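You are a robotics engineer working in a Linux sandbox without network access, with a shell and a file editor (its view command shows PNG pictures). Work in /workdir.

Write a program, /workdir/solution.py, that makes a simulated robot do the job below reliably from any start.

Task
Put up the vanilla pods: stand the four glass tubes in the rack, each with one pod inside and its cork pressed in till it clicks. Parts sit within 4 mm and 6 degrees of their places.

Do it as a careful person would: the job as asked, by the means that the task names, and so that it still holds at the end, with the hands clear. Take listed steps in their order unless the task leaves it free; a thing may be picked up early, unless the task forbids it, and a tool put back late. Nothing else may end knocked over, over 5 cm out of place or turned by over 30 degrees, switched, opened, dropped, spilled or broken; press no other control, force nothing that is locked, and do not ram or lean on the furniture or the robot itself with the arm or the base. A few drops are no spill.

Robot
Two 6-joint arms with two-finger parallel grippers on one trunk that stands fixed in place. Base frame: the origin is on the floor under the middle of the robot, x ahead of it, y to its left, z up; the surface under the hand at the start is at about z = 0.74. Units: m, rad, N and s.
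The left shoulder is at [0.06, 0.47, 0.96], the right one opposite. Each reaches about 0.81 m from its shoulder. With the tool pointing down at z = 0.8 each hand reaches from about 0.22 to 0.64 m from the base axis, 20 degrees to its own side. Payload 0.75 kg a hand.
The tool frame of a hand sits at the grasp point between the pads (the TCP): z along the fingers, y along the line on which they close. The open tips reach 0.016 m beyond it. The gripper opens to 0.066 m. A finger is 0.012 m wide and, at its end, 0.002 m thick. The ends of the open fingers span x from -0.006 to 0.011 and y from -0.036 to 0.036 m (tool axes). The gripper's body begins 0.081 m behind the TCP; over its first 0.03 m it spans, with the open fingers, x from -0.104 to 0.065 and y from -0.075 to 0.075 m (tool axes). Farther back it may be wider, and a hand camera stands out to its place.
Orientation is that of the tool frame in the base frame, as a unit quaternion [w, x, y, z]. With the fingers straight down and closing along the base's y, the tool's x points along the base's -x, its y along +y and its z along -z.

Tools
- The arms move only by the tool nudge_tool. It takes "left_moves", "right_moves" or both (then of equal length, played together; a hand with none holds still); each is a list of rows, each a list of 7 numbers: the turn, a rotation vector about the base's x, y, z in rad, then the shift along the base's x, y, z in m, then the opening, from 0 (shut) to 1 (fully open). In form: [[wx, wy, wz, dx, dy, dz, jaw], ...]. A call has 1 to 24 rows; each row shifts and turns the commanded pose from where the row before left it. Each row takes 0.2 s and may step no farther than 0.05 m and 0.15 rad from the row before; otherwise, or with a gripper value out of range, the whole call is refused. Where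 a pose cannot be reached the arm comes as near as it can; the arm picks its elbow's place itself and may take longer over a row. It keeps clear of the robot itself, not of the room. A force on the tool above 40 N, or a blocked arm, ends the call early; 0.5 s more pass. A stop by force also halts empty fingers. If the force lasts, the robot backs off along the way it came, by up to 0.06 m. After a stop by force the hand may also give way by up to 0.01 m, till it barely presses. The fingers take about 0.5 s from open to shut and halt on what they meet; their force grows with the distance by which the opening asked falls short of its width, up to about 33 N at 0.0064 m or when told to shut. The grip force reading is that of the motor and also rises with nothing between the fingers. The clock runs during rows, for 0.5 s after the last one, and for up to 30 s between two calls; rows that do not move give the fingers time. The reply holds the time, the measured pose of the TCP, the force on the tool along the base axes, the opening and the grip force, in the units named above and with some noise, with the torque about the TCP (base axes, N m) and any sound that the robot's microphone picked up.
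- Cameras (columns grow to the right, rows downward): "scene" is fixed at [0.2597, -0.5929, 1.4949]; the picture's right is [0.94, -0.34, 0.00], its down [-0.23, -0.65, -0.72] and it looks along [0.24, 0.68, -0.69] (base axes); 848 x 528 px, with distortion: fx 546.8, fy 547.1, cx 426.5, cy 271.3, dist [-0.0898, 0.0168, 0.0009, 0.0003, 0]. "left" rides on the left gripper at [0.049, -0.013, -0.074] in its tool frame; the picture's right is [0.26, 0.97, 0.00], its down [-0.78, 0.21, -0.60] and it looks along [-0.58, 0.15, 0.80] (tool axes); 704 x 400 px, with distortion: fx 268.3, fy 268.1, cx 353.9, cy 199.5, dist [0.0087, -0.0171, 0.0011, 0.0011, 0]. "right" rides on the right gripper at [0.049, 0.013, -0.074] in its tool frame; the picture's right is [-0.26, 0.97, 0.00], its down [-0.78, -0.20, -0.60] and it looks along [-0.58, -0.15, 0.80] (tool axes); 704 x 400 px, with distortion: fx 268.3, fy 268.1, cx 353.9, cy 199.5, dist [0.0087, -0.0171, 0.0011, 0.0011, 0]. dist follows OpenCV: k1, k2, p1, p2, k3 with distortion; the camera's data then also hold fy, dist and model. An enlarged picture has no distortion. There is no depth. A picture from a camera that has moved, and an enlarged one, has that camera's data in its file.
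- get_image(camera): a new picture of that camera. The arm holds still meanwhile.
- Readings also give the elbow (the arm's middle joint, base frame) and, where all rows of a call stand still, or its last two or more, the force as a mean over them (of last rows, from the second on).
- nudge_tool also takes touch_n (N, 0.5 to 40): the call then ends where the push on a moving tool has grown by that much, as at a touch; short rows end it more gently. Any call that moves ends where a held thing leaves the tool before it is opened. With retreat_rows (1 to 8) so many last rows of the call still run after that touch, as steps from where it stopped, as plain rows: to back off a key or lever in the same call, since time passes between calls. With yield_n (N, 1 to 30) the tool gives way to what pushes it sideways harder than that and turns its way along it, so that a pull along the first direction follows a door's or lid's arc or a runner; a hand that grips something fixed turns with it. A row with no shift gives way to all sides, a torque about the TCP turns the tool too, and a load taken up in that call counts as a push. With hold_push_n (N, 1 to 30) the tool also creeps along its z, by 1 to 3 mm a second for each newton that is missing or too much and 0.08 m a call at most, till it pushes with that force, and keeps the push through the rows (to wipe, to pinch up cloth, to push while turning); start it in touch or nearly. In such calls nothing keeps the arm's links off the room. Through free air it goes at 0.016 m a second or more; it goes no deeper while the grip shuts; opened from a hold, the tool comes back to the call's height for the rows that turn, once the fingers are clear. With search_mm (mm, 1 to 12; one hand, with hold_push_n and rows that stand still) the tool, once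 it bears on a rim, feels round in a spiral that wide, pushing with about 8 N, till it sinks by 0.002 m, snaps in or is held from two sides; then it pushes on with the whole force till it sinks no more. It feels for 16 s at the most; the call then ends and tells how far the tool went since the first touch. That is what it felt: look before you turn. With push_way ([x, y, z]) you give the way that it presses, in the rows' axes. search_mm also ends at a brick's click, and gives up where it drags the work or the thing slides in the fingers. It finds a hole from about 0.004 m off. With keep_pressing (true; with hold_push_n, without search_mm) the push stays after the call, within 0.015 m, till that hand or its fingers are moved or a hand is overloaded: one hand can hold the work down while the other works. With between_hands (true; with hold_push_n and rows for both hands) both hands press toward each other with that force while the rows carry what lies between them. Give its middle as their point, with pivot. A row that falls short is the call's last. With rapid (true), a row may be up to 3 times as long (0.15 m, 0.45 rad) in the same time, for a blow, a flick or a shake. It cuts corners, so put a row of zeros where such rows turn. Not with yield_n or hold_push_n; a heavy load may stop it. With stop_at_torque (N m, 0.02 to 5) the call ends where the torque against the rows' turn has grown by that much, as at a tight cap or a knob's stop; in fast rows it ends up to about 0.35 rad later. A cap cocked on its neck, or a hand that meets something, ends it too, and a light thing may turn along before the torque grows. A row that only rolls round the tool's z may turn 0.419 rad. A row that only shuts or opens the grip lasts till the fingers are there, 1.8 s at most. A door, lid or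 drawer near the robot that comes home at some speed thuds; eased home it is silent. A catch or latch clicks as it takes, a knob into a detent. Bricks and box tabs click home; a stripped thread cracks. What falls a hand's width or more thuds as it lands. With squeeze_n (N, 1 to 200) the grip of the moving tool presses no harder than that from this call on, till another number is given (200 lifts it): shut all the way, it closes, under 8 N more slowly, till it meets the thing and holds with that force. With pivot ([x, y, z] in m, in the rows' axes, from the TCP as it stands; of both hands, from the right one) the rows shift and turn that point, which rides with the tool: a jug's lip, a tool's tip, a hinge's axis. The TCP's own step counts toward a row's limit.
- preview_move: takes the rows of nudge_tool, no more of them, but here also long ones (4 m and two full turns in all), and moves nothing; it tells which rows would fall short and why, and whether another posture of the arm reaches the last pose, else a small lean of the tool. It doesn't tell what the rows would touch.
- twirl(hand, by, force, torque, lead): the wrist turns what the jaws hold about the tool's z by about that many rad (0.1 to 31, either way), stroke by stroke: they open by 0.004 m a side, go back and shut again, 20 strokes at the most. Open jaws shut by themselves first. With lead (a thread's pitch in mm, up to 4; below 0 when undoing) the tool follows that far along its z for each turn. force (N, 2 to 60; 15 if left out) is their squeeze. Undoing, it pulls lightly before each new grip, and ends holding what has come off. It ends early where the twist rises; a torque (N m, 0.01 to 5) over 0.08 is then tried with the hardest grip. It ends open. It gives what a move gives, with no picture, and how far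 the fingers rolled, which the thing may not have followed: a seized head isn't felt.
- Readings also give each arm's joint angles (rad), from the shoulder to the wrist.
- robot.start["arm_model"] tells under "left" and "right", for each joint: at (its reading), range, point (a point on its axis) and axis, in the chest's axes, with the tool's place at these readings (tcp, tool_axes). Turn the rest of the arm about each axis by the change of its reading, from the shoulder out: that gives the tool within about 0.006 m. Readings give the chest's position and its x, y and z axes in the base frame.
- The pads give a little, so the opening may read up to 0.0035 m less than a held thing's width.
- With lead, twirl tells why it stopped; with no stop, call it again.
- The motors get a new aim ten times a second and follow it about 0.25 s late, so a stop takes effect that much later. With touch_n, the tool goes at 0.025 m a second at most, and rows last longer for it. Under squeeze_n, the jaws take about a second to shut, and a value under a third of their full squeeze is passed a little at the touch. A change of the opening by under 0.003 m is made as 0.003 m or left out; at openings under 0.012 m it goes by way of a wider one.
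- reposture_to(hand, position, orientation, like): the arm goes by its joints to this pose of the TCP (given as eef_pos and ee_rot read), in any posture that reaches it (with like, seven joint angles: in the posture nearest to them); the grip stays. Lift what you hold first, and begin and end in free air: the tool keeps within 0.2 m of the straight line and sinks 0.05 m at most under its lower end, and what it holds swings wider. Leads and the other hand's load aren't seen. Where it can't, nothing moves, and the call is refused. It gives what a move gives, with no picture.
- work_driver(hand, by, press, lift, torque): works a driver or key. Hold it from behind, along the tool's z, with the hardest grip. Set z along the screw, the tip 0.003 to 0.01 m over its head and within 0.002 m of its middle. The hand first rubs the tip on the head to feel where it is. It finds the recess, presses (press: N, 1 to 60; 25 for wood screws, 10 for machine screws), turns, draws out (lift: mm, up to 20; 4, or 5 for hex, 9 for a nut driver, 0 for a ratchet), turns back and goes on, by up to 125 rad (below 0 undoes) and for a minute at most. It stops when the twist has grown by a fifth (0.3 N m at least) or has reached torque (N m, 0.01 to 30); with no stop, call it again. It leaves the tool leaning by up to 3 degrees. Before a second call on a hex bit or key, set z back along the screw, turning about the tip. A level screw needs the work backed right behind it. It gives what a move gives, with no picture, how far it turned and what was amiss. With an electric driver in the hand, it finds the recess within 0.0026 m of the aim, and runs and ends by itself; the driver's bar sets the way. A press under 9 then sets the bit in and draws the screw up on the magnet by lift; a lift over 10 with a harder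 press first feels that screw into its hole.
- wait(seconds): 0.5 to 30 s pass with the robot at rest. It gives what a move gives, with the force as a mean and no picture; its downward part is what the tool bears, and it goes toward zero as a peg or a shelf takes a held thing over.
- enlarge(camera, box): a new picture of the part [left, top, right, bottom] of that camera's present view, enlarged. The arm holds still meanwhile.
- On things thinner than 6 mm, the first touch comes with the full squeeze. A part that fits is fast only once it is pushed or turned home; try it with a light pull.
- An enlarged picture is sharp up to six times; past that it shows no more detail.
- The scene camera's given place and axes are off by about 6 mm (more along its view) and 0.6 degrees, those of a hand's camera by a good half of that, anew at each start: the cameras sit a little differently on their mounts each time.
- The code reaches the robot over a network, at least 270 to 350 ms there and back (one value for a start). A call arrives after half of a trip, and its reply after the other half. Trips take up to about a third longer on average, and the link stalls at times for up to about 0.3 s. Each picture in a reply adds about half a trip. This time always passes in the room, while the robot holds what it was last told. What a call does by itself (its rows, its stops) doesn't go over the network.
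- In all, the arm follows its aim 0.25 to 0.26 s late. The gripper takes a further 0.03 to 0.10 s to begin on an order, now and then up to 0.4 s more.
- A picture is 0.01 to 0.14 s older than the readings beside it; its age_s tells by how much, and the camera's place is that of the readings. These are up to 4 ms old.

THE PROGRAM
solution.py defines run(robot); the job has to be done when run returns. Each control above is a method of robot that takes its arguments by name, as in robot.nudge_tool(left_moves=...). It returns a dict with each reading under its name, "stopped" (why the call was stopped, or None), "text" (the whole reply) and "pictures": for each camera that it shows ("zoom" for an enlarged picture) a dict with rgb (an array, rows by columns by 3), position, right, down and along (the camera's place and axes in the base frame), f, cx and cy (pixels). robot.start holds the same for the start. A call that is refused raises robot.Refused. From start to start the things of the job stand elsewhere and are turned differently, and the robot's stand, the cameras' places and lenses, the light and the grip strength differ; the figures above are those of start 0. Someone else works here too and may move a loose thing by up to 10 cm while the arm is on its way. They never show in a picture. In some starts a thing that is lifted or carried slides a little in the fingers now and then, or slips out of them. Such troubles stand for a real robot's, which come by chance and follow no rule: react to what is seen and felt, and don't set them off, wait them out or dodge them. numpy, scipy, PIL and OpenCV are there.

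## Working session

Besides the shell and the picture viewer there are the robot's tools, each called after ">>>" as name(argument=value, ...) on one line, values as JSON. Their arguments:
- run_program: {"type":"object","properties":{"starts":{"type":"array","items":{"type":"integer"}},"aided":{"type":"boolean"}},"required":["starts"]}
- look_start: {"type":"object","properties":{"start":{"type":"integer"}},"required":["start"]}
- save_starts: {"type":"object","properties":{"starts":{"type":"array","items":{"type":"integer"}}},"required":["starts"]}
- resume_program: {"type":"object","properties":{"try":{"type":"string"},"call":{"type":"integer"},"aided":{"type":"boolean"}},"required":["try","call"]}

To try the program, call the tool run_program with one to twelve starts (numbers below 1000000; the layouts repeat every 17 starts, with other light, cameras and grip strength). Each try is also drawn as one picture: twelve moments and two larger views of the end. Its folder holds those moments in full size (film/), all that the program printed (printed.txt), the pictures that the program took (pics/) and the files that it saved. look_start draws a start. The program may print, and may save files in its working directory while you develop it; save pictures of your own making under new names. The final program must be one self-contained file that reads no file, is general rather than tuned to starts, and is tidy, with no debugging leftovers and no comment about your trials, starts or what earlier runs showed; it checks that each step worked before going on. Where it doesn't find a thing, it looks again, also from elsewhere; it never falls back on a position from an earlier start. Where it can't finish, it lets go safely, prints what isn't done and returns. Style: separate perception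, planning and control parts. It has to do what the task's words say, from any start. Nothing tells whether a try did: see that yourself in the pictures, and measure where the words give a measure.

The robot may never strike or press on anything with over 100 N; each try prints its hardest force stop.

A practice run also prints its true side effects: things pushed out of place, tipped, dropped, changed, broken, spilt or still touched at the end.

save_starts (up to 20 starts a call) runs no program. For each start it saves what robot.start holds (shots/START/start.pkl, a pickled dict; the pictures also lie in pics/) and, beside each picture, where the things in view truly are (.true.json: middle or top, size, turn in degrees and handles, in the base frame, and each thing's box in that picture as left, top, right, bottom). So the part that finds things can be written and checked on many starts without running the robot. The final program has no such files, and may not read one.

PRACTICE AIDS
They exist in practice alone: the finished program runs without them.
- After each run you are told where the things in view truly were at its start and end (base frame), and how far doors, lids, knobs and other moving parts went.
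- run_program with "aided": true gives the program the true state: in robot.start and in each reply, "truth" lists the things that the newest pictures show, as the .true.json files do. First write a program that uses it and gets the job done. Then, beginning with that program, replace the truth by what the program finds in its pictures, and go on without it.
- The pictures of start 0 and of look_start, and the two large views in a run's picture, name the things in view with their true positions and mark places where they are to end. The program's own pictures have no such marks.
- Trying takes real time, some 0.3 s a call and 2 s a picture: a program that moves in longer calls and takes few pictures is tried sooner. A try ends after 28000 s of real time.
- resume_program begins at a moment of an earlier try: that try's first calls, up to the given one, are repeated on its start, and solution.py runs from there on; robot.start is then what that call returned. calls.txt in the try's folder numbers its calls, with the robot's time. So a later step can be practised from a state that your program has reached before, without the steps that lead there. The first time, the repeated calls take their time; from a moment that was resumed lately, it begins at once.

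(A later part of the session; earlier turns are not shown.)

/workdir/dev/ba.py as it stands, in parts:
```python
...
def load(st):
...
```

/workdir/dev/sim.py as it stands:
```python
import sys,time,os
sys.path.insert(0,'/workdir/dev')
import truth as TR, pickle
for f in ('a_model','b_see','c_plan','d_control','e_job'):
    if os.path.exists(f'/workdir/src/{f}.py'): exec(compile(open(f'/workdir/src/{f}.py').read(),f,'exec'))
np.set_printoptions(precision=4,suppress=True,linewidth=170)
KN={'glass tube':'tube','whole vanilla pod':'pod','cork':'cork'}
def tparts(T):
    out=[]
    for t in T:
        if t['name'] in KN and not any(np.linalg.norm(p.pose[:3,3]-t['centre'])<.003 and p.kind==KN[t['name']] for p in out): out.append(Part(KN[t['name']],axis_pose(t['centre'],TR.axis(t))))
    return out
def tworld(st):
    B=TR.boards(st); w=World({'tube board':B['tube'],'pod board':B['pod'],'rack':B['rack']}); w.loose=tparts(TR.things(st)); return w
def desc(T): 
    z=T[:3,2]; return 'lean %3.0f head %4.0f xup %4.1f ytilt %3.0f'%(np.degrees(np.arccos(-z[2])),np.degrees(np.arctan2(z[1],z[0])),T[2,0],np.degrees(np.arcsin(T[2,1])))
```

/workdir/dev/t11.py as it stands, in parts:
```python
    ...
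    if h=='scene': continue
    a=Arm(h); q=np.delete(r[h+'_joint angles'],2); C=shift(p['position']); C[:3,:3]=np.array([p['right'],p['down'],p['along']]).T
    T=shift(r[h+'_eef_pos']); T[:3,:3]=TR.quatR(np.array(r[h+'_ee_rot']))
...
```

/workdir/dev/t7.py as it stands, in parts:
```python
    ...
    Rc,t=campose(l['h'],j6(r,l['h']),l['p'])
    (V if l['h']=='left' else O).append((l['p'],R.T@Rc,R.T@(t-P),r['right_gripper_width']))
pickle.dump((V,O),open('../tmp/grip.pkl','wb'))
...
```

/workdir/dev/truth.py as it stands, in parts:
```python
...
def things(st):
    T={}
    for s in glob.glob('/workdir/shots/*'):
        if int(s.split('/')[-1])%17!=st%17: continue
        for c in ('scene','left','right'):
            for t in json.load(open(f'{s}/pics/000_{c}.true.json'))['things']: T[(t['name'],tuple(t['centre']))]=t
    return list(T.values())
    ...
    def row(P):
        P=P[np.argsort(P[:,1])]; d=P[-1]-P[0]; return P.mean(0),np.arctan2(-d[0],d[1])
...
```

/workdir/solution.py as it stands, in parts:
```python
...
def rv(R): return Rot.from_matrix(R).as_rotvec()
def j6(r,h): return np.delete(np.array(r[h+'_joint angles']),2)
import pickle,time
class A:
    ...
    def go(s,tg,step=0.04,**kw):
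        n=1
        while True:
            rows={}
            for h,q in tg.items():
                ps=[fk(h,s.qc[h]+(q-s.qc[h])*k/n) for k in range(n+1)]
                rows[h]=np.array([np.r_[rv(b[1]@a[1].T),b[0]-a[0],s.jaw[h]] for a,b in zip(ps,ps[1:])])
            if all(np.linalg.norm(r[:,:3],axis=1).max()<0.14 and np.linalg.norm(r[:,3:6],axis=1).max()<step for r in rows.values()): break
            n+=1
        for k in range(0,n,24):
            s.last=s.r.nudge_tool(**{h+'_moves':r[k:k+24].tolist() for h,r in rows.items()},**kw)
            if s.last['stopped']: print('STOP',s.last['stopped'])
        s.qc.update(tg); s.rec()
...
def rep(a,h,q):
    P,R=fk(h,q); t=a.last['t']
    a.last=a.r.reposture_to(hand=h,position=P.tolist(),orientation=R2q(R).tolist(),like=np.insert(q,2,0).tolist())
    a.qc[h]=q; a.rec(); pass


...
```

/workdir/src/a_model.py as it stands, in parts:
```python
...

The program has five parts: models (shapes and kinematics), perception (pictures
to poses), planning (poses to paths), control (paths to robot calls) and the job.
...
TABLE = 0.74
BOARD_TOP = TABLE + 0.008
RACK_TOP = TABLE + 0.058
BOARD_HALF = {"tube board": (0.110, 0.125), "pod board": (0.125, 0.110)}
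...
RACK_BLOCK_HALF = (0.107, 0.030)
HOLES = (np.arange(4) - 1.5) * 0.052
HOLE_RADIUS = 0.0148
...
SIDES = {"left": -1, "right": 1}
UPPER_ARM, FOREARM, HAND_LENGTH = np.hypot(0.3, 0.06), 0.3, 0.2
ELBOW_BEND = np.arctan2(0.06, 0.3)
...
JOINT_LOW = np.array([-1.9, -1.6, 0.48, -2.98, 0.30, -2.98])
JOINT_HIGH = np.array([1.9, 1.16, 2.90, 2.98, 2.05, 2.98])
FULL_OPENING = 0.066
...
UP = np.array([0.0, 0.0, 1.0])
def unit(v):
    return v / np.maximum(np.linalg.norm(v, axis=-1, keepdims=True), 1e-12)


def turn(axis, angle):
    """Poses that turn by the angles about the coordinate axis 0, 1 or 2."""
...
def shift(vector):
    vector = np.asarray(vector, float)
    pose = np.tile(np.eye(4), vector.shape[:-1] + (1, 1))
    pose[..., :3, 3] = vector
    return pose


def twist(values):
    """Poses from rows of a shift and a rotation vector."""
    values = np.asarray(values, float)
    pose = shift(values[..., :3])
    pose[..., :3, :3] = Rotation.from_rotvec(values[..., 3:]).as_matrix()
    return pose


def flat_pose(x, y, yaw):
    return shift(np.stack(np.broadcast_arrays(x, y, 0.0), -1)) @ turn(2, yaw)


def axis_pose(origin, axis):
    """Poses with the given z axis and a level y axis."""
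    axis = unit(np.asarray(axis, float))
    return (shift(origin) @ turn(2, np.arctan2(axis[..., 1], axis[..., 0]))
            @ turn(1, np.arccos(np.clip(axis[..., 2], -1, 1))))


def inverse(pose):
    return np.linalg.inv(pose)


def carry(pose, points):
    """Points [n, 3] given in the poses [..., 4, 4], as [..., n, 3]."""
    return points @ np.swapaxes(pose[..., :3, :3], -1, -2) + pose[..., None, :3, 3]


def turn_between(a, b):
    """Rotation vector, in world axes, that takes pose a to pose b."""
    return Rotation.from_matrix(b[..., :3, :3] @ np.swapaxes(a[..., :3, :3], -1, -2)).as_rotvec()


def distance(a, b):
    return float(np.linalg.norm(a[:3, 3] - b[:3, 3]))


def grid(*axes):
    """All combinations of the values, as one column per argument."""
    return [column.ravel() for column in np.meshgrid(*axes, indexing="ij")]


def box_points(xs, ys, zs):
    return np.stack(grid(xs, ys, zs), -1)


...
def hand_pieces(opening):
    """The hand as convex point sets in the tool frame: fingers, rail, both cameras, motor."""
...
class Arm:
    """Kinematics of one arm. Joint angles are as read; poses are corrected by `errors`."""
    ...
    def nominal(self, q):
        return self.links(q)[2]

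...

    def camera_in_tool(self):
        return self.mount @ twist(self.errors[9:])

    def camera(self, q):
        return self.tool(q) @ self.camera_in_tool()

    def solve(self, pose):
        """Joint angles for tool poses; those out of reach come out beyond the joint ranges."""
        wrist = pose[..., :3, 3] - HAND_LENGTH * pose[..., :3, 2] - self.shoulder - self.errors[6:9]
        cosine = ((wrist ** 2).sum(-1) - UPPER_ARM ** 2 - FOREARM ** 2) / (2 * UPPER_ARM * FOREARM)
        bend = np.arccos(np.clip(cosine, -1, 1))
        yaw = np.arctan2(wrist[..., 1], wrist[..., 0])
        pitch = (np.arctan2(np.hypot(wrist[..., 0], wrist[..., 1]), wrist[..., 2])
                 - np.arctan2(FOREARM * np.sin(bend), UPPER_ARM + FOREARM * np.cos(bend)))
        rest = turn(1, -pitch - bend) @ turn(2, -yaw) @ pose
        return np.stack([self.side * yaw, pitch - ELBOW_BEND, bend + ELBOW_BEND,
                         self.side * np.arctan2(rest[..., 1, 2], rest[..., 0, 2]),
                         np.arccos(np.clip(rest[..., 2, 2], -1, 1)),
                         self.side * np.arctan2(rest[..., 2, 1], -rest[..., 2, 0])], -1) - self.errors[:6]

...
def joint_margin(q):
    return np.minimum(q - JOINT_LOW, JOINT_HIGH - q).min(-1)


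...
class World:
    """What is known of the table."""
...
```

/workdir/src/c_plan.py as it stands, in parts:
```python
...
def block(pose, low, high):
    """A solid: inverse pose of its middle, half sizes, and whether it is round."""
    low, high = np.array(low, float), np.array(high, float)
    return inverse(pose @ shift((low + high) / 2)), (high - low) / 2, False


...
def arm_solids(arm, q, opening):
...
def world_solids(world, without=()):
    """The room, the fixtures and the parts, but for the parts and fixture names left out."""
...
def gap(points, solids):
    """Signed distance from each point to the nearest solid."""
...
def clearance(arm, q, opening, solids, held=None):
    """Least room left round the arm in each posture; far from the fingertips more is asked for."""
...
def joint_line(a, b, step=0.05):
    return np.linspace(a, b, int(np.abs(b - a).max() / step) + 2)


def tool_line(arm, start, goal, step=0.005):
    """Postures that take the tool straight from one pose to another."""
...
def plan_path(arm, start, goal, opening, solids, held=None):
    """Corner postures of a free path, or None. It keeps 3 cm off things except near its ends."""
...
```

```bash
cd /workdir/src; sed -i 's/np.hypot(0.3, 0.06), 0.3, 0.2$/np.hypot(0.3, 0.06), 0.3, 0.1995/' a_model.py
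cat > b_see.py <<'E'


# =============================================================================
# Perception: views, calibration, finding and fitting things
# =============================================================================

class Camera:
    """A fixed camera, with the same interface for calibration as an arm."""

    def __init__(self):
        self.errors = np.zeros(6)

    def corrected(self, reported, q):
        return reported @ twist(self.errors)


def reported_pose(picture):
    pose = shift(picture["position"])
    axes = np.array([picture["right"], picture["down"], picture["along"]], float).T
    pose[:3, :3] = Rotation.from_matrix(axes).as_matrix()
    return pose


class View:
    """A picture without distortion, its carrier (an arm or the fixed camera) and what hides things."""

    def __init__(self, picture, carrier, q=None, blockers=()):
        self.rgb = np.ascontiguousarray(picture["rgb"])
        self.focal, self.middle = picture["f"], np.array([picture["cx"], picture["cy"]])
        self.reported, self.carrier, self.q = reported_pose(picture), carrier, q
        self.size = np.array(self.rgb.shape[1::-1])
        self.blockers = blockers
        self.maps = {}
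        self.refresh()

    def refresh(self):
        """Take over the carrier's calibration and draw how far off the robot is in each pixel."""
        self.pose = self.carrier.corrected(self.reported, self.q)
        self.hidden_beyond = np.full(self.rgb.shape[:2], 9.0, np.float32)
        pieces = [piece for blocker in self.blockers for piece in blocker(self.carrier)]
        drawn = [self.project(piece) for piece in pieces]
        for pixels, depth in sorted(drawn, key=lambda entry: -entry[1].mean()):
            ahead = depth > 0.012
            if ahead.sum() > 2:
                hull = cv2.convexHull(np.clip(pixels[ahead], -9999, 9999).astype(np.int32))
                cv2.fillConvexPoly(self.hidden_beyond, hull, float(depth[ahead].mean()))
                cv2.polylines(self.hidden_beyond, [hull], True, float(depth[ahead].mean()), 7)

    def project(self, points, pose=None):
        """Pixels and depths of world points."""
        pose = self.pose if pose is None else pose
        local = (points - pose[:3, 3]) @ pose[:3, :3]
        depth = local[..., 2]
        return local[..., :2] * (self.focal / np.maximum(depth, 0.005))[..., None] + self.middle, depth

    def lookup(self, image, pixels):
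        flat = pixels.reshape(-1, 2).astype(np.float32)
        flat = np.resize(flat, (len(flat) // 1024 + 1, 1024, 2))
        values = cv2.remap(image, flat, None, cv2.INTER_LINEAR, borderMode=cv2.BORDER_REPLICATE)
        return values.reshape((-1,) + image.shape[2:])[:pixels.size // 2].reshape(pixels.shape[:-1] + image.shape[2:])

    def shows(self, pixels, depth):
        inside = ((pixels > 2) & (pixels < self.size - 3)).all(-1) & (depth > 0.02)
        return inside & (depth < self.lookup(self.hidden_beyond, pixels))


def rectangle_edges(half, z, count):
    """Points along a rectangle and the outward direction at each."""
    along = np.linspace(-0.9, 0.9, count)
    points, outward = [], []
    for axis, sign in itertools.product((0, 1), (-1, 1)):
        side = np.zeros((count, 3))
        side[:, axis], side[:, 1 - axis], side[:, 2] = sign * half[axis], along * half[1 - axis], z
        points.append(side)
        outward.append(np.tile(sign * np.eye(3)[axis], (count, 1)))
    return np.vstack(points), np.vstack(outward)


def circle(count):
    angles = np.arange(count) * 2 * np.pi / count
    return np.stack([np.cos(angles), np.sin(angles), 0 * angles], -1)


def fixture_edges(name):
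    """Points on a fixture's upper edges, their outward directions, and which lie round holes."""
    if name != "rack":
        points, outward = rectangle_edges(BOARD_HALF[name], BOARD_TOP, 14)
        return points, outward, np.zeros(len(points), bool)
    points, outward = rectangle_edges(RACK_BLOCK_HALF, RACK_TOP, 8)
    rims = [HOLE_RADIUS * circle(12) + [x, 0, RACK_TOP] for x in HOLES]
    return (np.vstack([points] + rims), np.vstack([outward] + [circle(12)] * len(HOLES)),
            np.arange(len(points) + 12 * len(HOLES)) >= len(points))
E
python - <<'E'
s=open('a_model.py').read()
s=s.replace('''    def camera_in_tool(self):
        return self.mount @ twist(self.errors[9:])

    def camera(self, q):
        return self.tool(q) @ self.camera_in_tool()
''','''    def camera_in_tool(self):
        return self.mount @ twist(self.errors[9:])

    def corrected(self, reported, q):
        """True pose of the hand's camera, from the reported one."""
        return self.tool(q) @ inverse(self.nominal(q)) @ reported @ twist(self.errors[9:])

    def pieces(self, q, opening):
        """The arm as convex point sets in the world."""
        tool, bones = self.tool(q), self.bones(q)
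        fingers = hand_pieces(opening)
        hand = [finger[6 * k:6 * k + 12] for finger in fingers[:2] for k in range(7)] + fingers[2:]
        ball = 0.045 * unit(box_points(*[(-1, 0, 1)] * 3))
        joints = [a + share * (b - a) for a, b in zip(bones, bones[1:]) for share in (0, 0.33, 0.67, 1)]
        return ([carry(tool, piece) for piece in hand]
                + [np.vstack([a + ball, b + ball]) for a, b in zip(joints, joints[1:])])
''')
open('a_model.py','w').write(s)
s=open('b_see.py').read()
s=s.replace("pieces = [piece for blocker in self.blockers for piece in blocker(self.carrier)]\n        drawn = [self.project(piece) for piece in pieces]","drawn = [self.project(piece) for arm, q, opening in self.blockers for piece in arm.pieces(q, opening)]")
open('b_see.py','w').write(s)
E
cd ../dev; cat >> sim.py <<'E'
def mkarm(n):
    a=Arm(n); a.mount=twist(np.array({'left':[48.5,-12.9,-74.1,-544,-419,1264],'right':[48.7,13,-74,-448,-583,1759.5]}[n])/1e3); return a
E
cat > design.py <<'E'
from sim import *
rng=np.random.default_rng(1)
for n in SIDES:
    a=mkarm(n); s=-a.side
    N=40000
    tgt=np.c_[rng.uniform(.5,.62,N),rng.uniform(-.05,.4,N) if n=='left' else rng.uniform(-.25,.15,N),np.full(N,.76)]
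    el=np.radians(rng.uniform(28,90,N)); az=rng.uniform(-np.pi,np.pi,N); d=-np.c_[np.cos(el)*np.cos(az),np.cos(el)*np.sin(az),np.sin(el)]
    r=rng.uniform(.22,.42,N)
    C=axis_pose(tgt-d*r[:,None],d)@turn(2,rng.uniform(-np.pi,np.pi,N))@turn(0,np.radians(-20))
    q=np.radians(np.degrees(a.solve(C@inverse(a.mount))).round()); q=q[joint_margin(q)>.08]
    sol=world_solids(World())+[block(np.eye(4),(.3,-1,0),(1,1,.82))]
    q=q[clearance(a,q,0,sol)>.05][:500]; print(n,len(q))
    Ws=[tworld(k) for k in (1,2,9,14)]
    def cam(q,e): a.errors=e; return a.tool(q)@a.camera_in_tool()
    I=np.zeros((len(q),len(Ws),24,24))
    for i,qi in enumerate(q):
        a.errors=np.zeros(15); C=cam(qi,np.zeros(15))
        v=View(dict(rgb=np.zeros((400,704,3),np.uint8),f=268.3,cx=353.9,cy=199.5,position=C[:3,3],right=C[:3,0],down=C[:3,1],along=C[:3,2]),a,qi,[(a,qi,0)])
        if i==0: cv2.imwrite('../tmp/m.png',(v.hidden_beyond<1).astype(np.uint8)*255)
        Jc=[]
        for k in range(15):
            D=inverse(C)@cam(qi,np.eye(15)[k]*1e-5); Jc.append(np.r_[D[:3,3],Rotation.from_matrix(D[:3,:3]).as_rotvec()]/1e-5)
        Jc=np.array(Jc).T; a.errors=np.zeros(15)
        for wi,w in enumerate(Ws):
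            rows=[]
            for fi,(name,pl) in enumerate(w.fixtures.items()):
                P,O,H=fixture_edges(name); F=flat_pose(*pl); X=carry(F,P); O=O@F[:3,:3].T
                uv,dp=v.project(X); ok=v.shows(uv,dp)&(H|(((C[:3,3]-X)*O).sum(1)<0))&(dp<.6)
                t=unit(v.project(X+1e-4*np.cross(O,UP))[0]-uv); nn=np.c_[t[:,1],-t[:,0]]
                J=np.zeros((len(X),15))
                for k in range(6): J[:,k]=((v.project(X,C@twist(np.eye(6)[k]*1e-5))[0]-uv)*nn).sum(1)/1e-5
                for k in range(3): J[:,6+3*fi+k]=((v.project(carry(flat_pose(*(pl+np.eye(3)[k]*1e-5)),P))[0]-uv)*nn).sum(1)/1e-5
                rows.append(J[ok])
            J=np.vstack(rows); S=np.eye(len(J))*.8**2+(J[:,:6]*np.r_[[.0004]*3,[.0012]*3]**2)@J[:,:6].T
            J=np.c_[J[:,:6]@Jc,J[:,6:]]; I[i,wi]=J.T@np.linalg.solve(S,J) if len(J)>20 else 0
    work=np.array([[.1,.7,1.1,0,1.3,.1],[.6,.9,1.6,2.1,1.3,-2.6],[.8,.7,1.8,2.5,1.4,.3],[.6,.7,1,0,1.1,.3],[1,.6,1.2,0,.9,0],[.7,.7,1.3,1.1,.8,1.6],[.3,.3,1.7,0,1.1,0]])
    G=[]
    for qw in work:
        pts=np.array([[0,0,0],[.08,0,0],[-.03,0,0.]]); a.errors=np.zeros(15); X=carry(a.tool(qw),pts); J=np.zeros((9,24))
        for k in range(9): a.errors=np.eye(15)[k]*1e-5; J[:,k]=(carry(a.tool(qw),pts)-X).ravel()/1e-5
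        c=carry(flat_pose(*Ws[0].fixtures['rack']),np.zeros((1,3)))[0]
        J[0::3,21]-=1; J[1::3,22]-=1; J[0::3,23]+=X[:,1]-c[1]; J[1::3,23]-=X[:,0]-c[0]; G.append(J)
    G=np.vstack(G); a.errors=np.zeros(15)
    P0=np.diag(1/np.r_[[.04]*6,[.005]*3,[.003]*3,[.006]*3,[.01,.01,.03]*3]**2)
    def crit(A): return np.sqrt(np.einsum('ij,...jk,ik->...',G,np.linalg.inv(A),G).mean(-1)/len(G)*3)
    for K in (10,):
        S=[]
        for it in range(4*K):
            if len(S)==K: S.pop(0)
            c=crit(P0+I[S].sum(0)+I); c[S]=9; S.append(int(c.argmin()))
        print(K,'rms mm',c.min()*1e3)
    best=min((list(rng.permutation(S)) for _ in range(60000)),key=lambda p:np.abs(np.diff(np.vstack([[0,0,2,0,1.3,0],q[p],[0,0,2,0,1.3,0]]),axis=0)).max(1).sum())
    print(np.degrees(q[best]).round().astype(int).tolist()); print(a.tool(q[best])[:,:3,3].round(2).tolist())
E
time python design.py
```

```text
left 500
10 rms mm 1.0873732364999589
[[65, 36, 80, -57, 76, -115], [63, 20, 95, -63, 48, -112], [37, 43, 48, -13, 84, -158], [15, 44, 67, 54, 77, -53], [22, 46, 48, -14, 101, -17], [-19, -14, 146, 90, 33, 60], [3, 53, 40, 38, 86, 156], [7, 32, 79, 49, 66, 141], [47, 33, 81, -37, 56, 69], [44, 4, 128, -63, 29, 86]]
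[[0.41, 0.09, 0.92], [0.42, 0.06, 0.98], [0.54, 0.17, 0.94], [0.53, 0.18, 0.9], [0.55, 0.32, 0.92], [0.41, 0.48, 0.95], [0.63, 0.32, 0.92], [0.56, 0.27, 0.93], [0.5, 0.15, 0.89], [0.41, 0.25, 0.9]]
right 500
10 rms mm 1.0714799159521458
[[-10, -11, 140, 60, 47, -74], [27, 49, 51, 33, 70, -160], [43, 1, 105, -21, 38, -141], [60, 51, 33, -36, 80, -146], [50, 37, 49, -35, 86, -163], [72, 43, 58, -59, 76, -100], [28, 55, 46, 59, 63, 48], [12, 48, 57, 64, 77, 99], [76, 48, 55, -46, 68, 87], [60, 17, 112, -64, 39, 93]]
[[0.37, -0.4, 0.93], [0.55, -0.11, 0.89], [0.44, -0.18, 1.02], [0.47, 0.01, 0.98], [0.5, -0.12, 1.02], [0.39, 0.02, 0.97], [0.56, -0.03, 0.92], [0.59, -0.18, 0.94], [0.33, 0.08, 0.91], [0.39, -0.12, 0.9]]
real	0m38.229s
user	0m38.152s
sys	0m1.507s
```

```bash
cd /workdir/src; cat > d_control.py <<'E'


# =============================================================================
# Control: moving the arms, gripping, taking pictures
# =============================================================================

class Setback(Exception):
    """A step could not be done or did not work; the job looks again and tries anew."""


class Hand:
    """Drives one arm. Its soft joints stay behind their command by a lag that is learned on the way."""

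    def __init__(self, rig, name):
        self.rig, self.name, self.arm = rig, name, Arm(name)
        self.arm.mount = inverse(self.arm.nominal(self.q)) @ reported_pose(rig.readings["pictures"][name])
        self.lag = np.array([[-3, -32, -12, -4, -7, -3], [3, -6, 3, 4, 3, 4]]) * 1e-3  # falling, rising
        self.rising = np.ones(6, int)
        self.command = None
        self.goal = self.q
        self.jaw = 1.0
        self.held = None

    @property
    def q(self):
        return np.delete(np.array(self.rig.readings[self.name + "_joint angles"], float), 2)

    @property
    def pose(self):
        return self.arm.tool(self.q)

    @property
    def opening(self):
        return self.rig.readings[self.name + "_gripper_width"]

    def present_lag(self):
        return self.lag[self.rising, np.arange(6)]

    def anchor(self, q=None):
        """Give the arm an absolute command, so that it is known again. Only in free air."""
        q = np.clip(self.q, JOINT_LOW, JOINT_HIGH) if q is None else q
        command = q + self.lag.mean(0)
        pose = self.arm.nominal(command)
        self.rig.call("reposture_to", hand=self.name, position=pose[:3, 3].tolist(),
                      orientation=np.roll(Rotation.from_matrix(pose[:3, :3]).as_quat(), 1).tolist(),
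                      like=np.insert(command, 2, 0.0).tolist())
        self.command, self.goal = command, q

    def send(self, commands, **options):
        """Play joint commands as rows of the tool; returns the sounds heard."""
        poses = self.arm.nominal(np.vstack([self.command, commands]))
        rows = np.column_stack([turn_between(poses[:-1], poses[1:]), np.diff(poses[:, :3, 3], axis=0),
                                np.full(len(commands), self.jaw)])
        text = ""
        for chunk in np.array_split(rows, (len(rows) + 23) // 24):
            reply = self.rig.call("nudge_tool", **{self.name + "_moves": chunk.tolist()}, **options)
            text += reply["text"]
            if reply["stopped"] or "out of reach" in reply["text"]:
                self.command, self.goal = self.q + self.lag.mean(0), self.q
                self.rig.adrift.add(self)
                raise Setback(f"the {self.name} arm stopped: {reply['stopped'] or 'out of reach'}")
        self.command = commands[-1]
        return text

    def follow(self, postures, step=0.028, learn=True):
        """Go through the postures, by about `step` metres in each row."""
        corners = np.vstack([self.goal, postures])
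        line = np.vstack([corners[:1]] + [joint_line(a, b, 0.005)[1:] for a, b in zip(corners, corners[1:])])
        poses = self.arm.nominal(line)
        effort = np.maximum(np.linalg.norm(np.diff(poses[:, :3, 3], axis=0), axis=1) / step,
                            np.linalg.norm(turn_between(poses[:-1], poses[1:]), axis=1) / min(0.095, 6 * step))
        effort = np.r_[0, np.cumsum(effort + 1e-9)]
        marks = np.linspace(0, effort[-1], int(effort[-1]) + 2)[1:]
        targets = np.column_stack([np.interp(marks, effort, joint) for joint in line.T])
        commands, reached = [], self.q if learn else self.goal
        moved = np.zeros(6, bool)
        for target in targets:
            moving = np.abs(target - reached) > 0.0008
            self.rising = np.where(moving, target > reached, self.rising)
            reached = np.where(moving, target, reached)
            moved |= moving
            commands.append(np.where(moved, reached + self.present_lag(), self.command))
        self.goal = targets[-1]
        text = self.send(np.array(commands))
        if learn:
            joints = np.flatnonzero(moved)
            seen = np.clip(self.command - self.q, self.lag.min(0) - 0.015, self.lag.max(0) + 0.015)
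            self.lag[self.rising[joints], joints] = seen[joints]
        return text

    def miss(self, reach=0.0):
        """How far the tool, or a thing that stands out of it by `reach`, is from the goal."""
        now, goal = self.pose, self.arm.tool(self.goal)
        return distance(now, goal) + reach * np.linalg.norm(turn_between(now, goal))

    def settle(self, tolerance=0.0012, reach=0.0):
        for _ in range(4):
            if self.miss(reach) < tolerance:
                break
            self.follow([self.goal])

    def slide(self, pose, step=0.012, learn=True):
        """Take the tool straight to a pose."""
        line = tool_line(self.arm, self.arm.tool(self.goal), pose)
        if joint_margin(line).min() < -0.05 or np.abs(np.diff(line, axis=0)).max() > 0.3:
            raise Setback(f"the {self.name} arm has no straight way")
        return self.follow(line[1:], step, learn)

    def grip(self, opening, squeeze=None):
        """Set the opening in metres, and wait for the fingers."""
        self.jaw = float(np.clip(opening / FULL_OPENING, 0, 1))
        self.send(np.tile(self.command, (4 if squeeze else 2, 1)), **({"squeeze_n": squeeze} if squeeze else {}))


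class Rig:
    """The robot with its two hands and three cameras."""

    def __init__(self, robot):
        self.robot, self.readings = robot, dict(robot.start)
        self.lenses = dict(robot.start["pictures"])
        self.scene = Camera()
        self.hands = {name: Hand(self, name) for name in SIDES}
        self.adrift = set(self.hands.values())

    def call(self, tool, **arguments):
        try:
            reply = getattr(self.robot, tool)(**arguments)
        except self.robot.Refused as refusal:
            raise Setback(f"{tool} was refused: {refusal}") from refusal
        self.readings.update(reply)
        return reply

    def other(self, hand):
        return next(each for each in self.hands.values() if each is not hand)

    def solids_of(self, hand):
        return arm_solids(hand.arm, hand.q, hand.opening)

    def travel(self, hand, goal, solids):
        """Move a hand through free air to a posture."""
        if hand in self.adrift:
            hand.anchor()
            self.adrift.discard(hand)
        opening = hand.opening if hand.held else max(hand.opening, hand.jaw * FULL_OPENING)
        path = plan_path(hand.arm, hand.goal, goal, opening, solids + self.solids_of(self.other(hand)), hand.held)
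        if path is None:
            raise Setback(f"the {hand.name} arm has no free path")
        hand.follow(path)

    def camera_pose(self, name):
        if name == "scene":
            return self.scene.corrected(reported_pose(self.lenses[name]), None)
        return self.hands[name].pose @ self.hands[name].arm.camera_in_tool()

    def look(self, name, points=None):
        """A view from a camera, enlarged so that it just holds the points; None if they are out of sight."""
        lens = self.lenses[name]
        size = np.array(lens["rgb"].shape[1::-1])
        low, high = np.zeros(2), size
        if points is not None:
            local = carry(inverse(self.camera_pose(name)), points)
            flat = np.clip(local[:, :2] / np.maximum(local[:, 2:], 0.02), -1.4, 1.4)
            flat *= 1 + lens["dist"][0] * (flat ** 2).sum(1, keepdims=True)
            pixels = np.clip(flat * lens["f"] + [lens["cx"], lens["cy"]], 0, size)
            if np.ptp(pixels, axis=0).min() < 3:
                return None
            span = size * np.clip((np.ptp(pixels, axis=0) / size).max(), 1 / 6, 1)
            low = np.clip((pixels.min(0) + pixels.max(0) - span) / 2, 0, size - span)
            high = low + span
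        reply = self.call("enlarge", camera=name, box=np.r_[low, high].round().astype(int).tolist())
        blockers = [(hand.arm, hand.q, hand.opening) for hand in self.hands.values()]
        if name == "scene":
            return View(reply["pictures"]["zoom"], self.scene, None, blockers)
        return View(reply["pictures"]["zoom"], self.hands[name].arm, self.hands[name].q, blockers)
E
cat >> c_plan.py <<'E'


def sight(eye, points, solids):
    """Share of the points that are in plain sight of each eye [..., 3]."""
    way = eye[..., None, :] - points
    steps = np.minimum(0.022 + 0.012 * np.arange(24) * (1 + np.arange(24) / 16),
                       np.linalg.norm(way, axis=-1, keepdims=True))
    rays = points[:, None] + unit(way)[..., None, :] * steps[..., None]
    return (gap(rays, solids).min(-1) > 0.002).mean(-1)


WORK_AREA = box_points(np.linspace(0.25, 0.73, 7), np.linspace(-0.46, 0.62, 13), [TABLE])


def plan_rest(arm, eye):
    """A folded posture that hides little of the table from the eye."""
    yaw, (shoulder, elbow, wrist) = grid(np.radians([0, 25, -20, 50, -45, -75]), [0])[0], np.radians([-50, 140, 75])
    postures = np.array([[angle, shoulder, elbow, 0, wrist, 0] for angle in yaw])
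    postures = postures[clearance(arm, postures, FULL_OPENING, world_solids(World())) > 0.02]
    seen = [sight(eye, WORK_AREA, arm_solids(arm, q, FULL_OPENING)) for q in postures]
    return postures[np.argmax(np.array(seen) - 0.01 * np.abs(postures[:, 0]))]


# Postures, in degrees, from which each hand's camera sees the boards and the rack in varied ways.
CALIBRATION_POSTURES = {
    "left": [[-19, -14, 146, 90, 33, 60], [3, 53, 40, 38, 86, 156], [7, 32, 79, 49, 66, 141],
             [47, 33, 81, -37, 56, 69], [44, 4, 128, -63, 29, 86], [22, 46, 48, -14, 101, -17],
             [15, 44, 67, 54, 77, -53], [37, 43, 48, -13, 84, -158], [65, 36, 80, -57, 76, -115],
             [63, 20, 95, -63, 48, -112]],
    "right": [[-10, -11, 140, 60, 47, -74], [27, 49, 51, 33, 70, -160], [43, 1, 105, -21, 38, -141],
              [60, 51, 33, -36, 80, -146], [50, 37, 49, -35, 86, -163], [72, 43, 58, -59, 76, -100],
              [28, 55, 46, 59, 63, 48], [12, 48, 57, 64, 77, 99], [76, 48, 55, -46, 68, 87],
              [60, 17, 112, -64, 39, 93]]}
E
cd ../dev; cat > rec.py <<'E'


# ---- dev harness
import pickle,time,traceback
class Recorder:
    def __init__(s,robot): s._r=robot; s.start=robot.start; s.Refused=robot.Refused; s.log=[('start',{},s.strip(robot.start))]; s.notes=[]
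    def strip(s,r):
        r=dict(r)
        if 'pictures' in r: r['pictures']={k:{**{a:b for a,b in p.items() if a!='rgb'},'shape':p['rgb'].shape} for k,p in r['pictures'].items()}
        return r
    def __getattr__(s,name):
        def f(**kw):
            try: r=getattr(s._r,name)(**kw)
            except s.Refused as e: s.log.append((name,kw,str(e))); raise
            s.log.append((name,kw,s.strip(r))); return r
        return f
    def note(s,*a): s.notes.append((len(s.log)-1,)+a)
    def save(s): pickle.dump((s.log,s.notes),open('log.pkl','wb'))
_run=run
def run(robot):
    global REC
    REC=Recorder(robot)
    try: _run(REC)
    except Exception: traceback.print_exc()
    REC.save()
E
cat > x1.py <<'E'
def run(robot):
    rig=Rig(robot); eye=rig.camera_pose('scene')[:3,3]
    sol=world_solids(World())+[block(np.eye(4),(.3,-1,0),(1,1,.82))]
    rest={n:plan_rest(h.arm,eye) for n,h in rig.hands.items()}
    for n in ('right','left'):
        h=rig.hands[n]; h.jaw=0; rig.travel(h,rest[n],sol)
    rig.look('scene')
    for x,y in ((.55,.42),(.55,.1),(.55,-.25),(.35,-.2)): rig.look('scene',box_points([x-.15,x+.15],[y-.2,y+.2],[TABLE]))
    for n,h in rig.hands.items():
        for i,q in enumerate(np.radians(CALIBRATION_POSTURES[n])):
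            rig.travel(h,q,sol); m=[h.miss()]
            if i%2:
                for k in range(3): h.follow([h.goal]); m.append(h.miss())
            REC.note('miss',n,np.round(np.array(m)*1e3,1),h.lag.copy())
            rig.look(n)
            if i in (1,6): rig.look(n,box_points([.44,.54],[-.26,-.12] if n=='right' else [.3,.45],[TABLE]))
        rig.travel(h,rest[n],sol)
E
cat > build.sh <<'E'
#!/bin/bash
cd /workdir/src; cat a_model.py b_see.py c_plan.py d_control.py $(ls e_job.py 2>/dev/null) > ../solution.py
for f in "$@"; do cat ../dev/$f.py >> ../solution.py; done
python -c "import ast;ast.parse(open('../solution.py').read())"; wc -l ../solution.py
E
chmod +x build.sh; ./build.sh x1 rec
cat > t12.py <<'E'
from sim import *
for st in (0,1,2,9,12,16,1004):
    S=pickle.load(open(f'../shots/{st}/start.pkl','rb')); eye=np.array(S['pictures']['scene']['position'])
    for n in SIDES:
        a=mkarm(n); q=plan_rest(a,eye); print(st,n,np.degrees(q).round(),a.tool(q)[:3,3],sight(eye,WORK_AREA,arm_solids(a,q,.066)))
E
python t12.py
```

```text
828 ../solution.py
0 left [  0. -50. 140.   0.  75.   0.] [0.2204 0.47   1.0061] 1.0
0 right [-45. -50. 140.   0.  75.   0.] [ 0.1734 -0.5834  1.0061] 1.0
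1 left [  0. -50. 140.   0.  75.   0.] [0.2204 0.47   1.0061] 1.0
1 right [-75. -50. 140.   0.  75.   0.] [ 0.1015 -0.6249  1.0061] 1.0
2 left [  0. -50. 140.   0.  75.   0.] [0.2204 0.47   1.0061] 1.0
2 right [-75. -50. 140.   0.  75.   0.] [ 0.1015 -0.6249  1.0061] 1.0
9 left [  0. -50. 140.   0.  75.   0.] [0.2204 0.47   1.0061] 1.0
9 right [-20. -50. 140.   0.  75.   0.] [ 0.2107 -0.5249  1.0061] 1.0
12 left [-20. -50. 140.   0.  75.   0.] [0.2107 0.5249 1.0061] 1.0
12 right [  0. -50. 140.   0.  75.   0.] [ 0.2204 -0.47    1.0061] 1.0
16 left [  0. -50. 140.   0.  75.   0.] [0.2204 0.47   1.0061] 1.0
16 right [-20. -50. 140.   0.  75.   0.] [ 0.2107 -0.5249  1.0061] 1.0
1004 left [-45. -50. 140.   0.  75.   0.] [0.1734 0.5834 1.0061] 1.0
1004 right [  0. -50. 140.   0.  75.   0.] [ 0.2204 -0.47    1.0061] 1.0
```

```bash
cd /workdir/src; python - <<'E'
s=open('c_plan.py').read()
s=s.replace('''    yaw, (shoulder, elbow, wrist) = grid(np.radians([0, 25, -20, 50, -45, -75]), [0])[0], np.radians([-50, 140, 75])
    postures = np.array([[angle, shoulder, elbow, 0, wrist, 0] for angle in yaw])
''','''    postures = np.radians([[yaw, -45, 132, 0, 72, 0] for yaw in (0, 25, -20, 50, -45, -75)])
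''')
open('c_plan.py','w').write(s)
E
cd ../dev; ./build.sh x1 rec; df -h /workdir | tail -1
```

```text
827 ../solution.py
/dev/vda        252G  2.0G   80G   3% /
```

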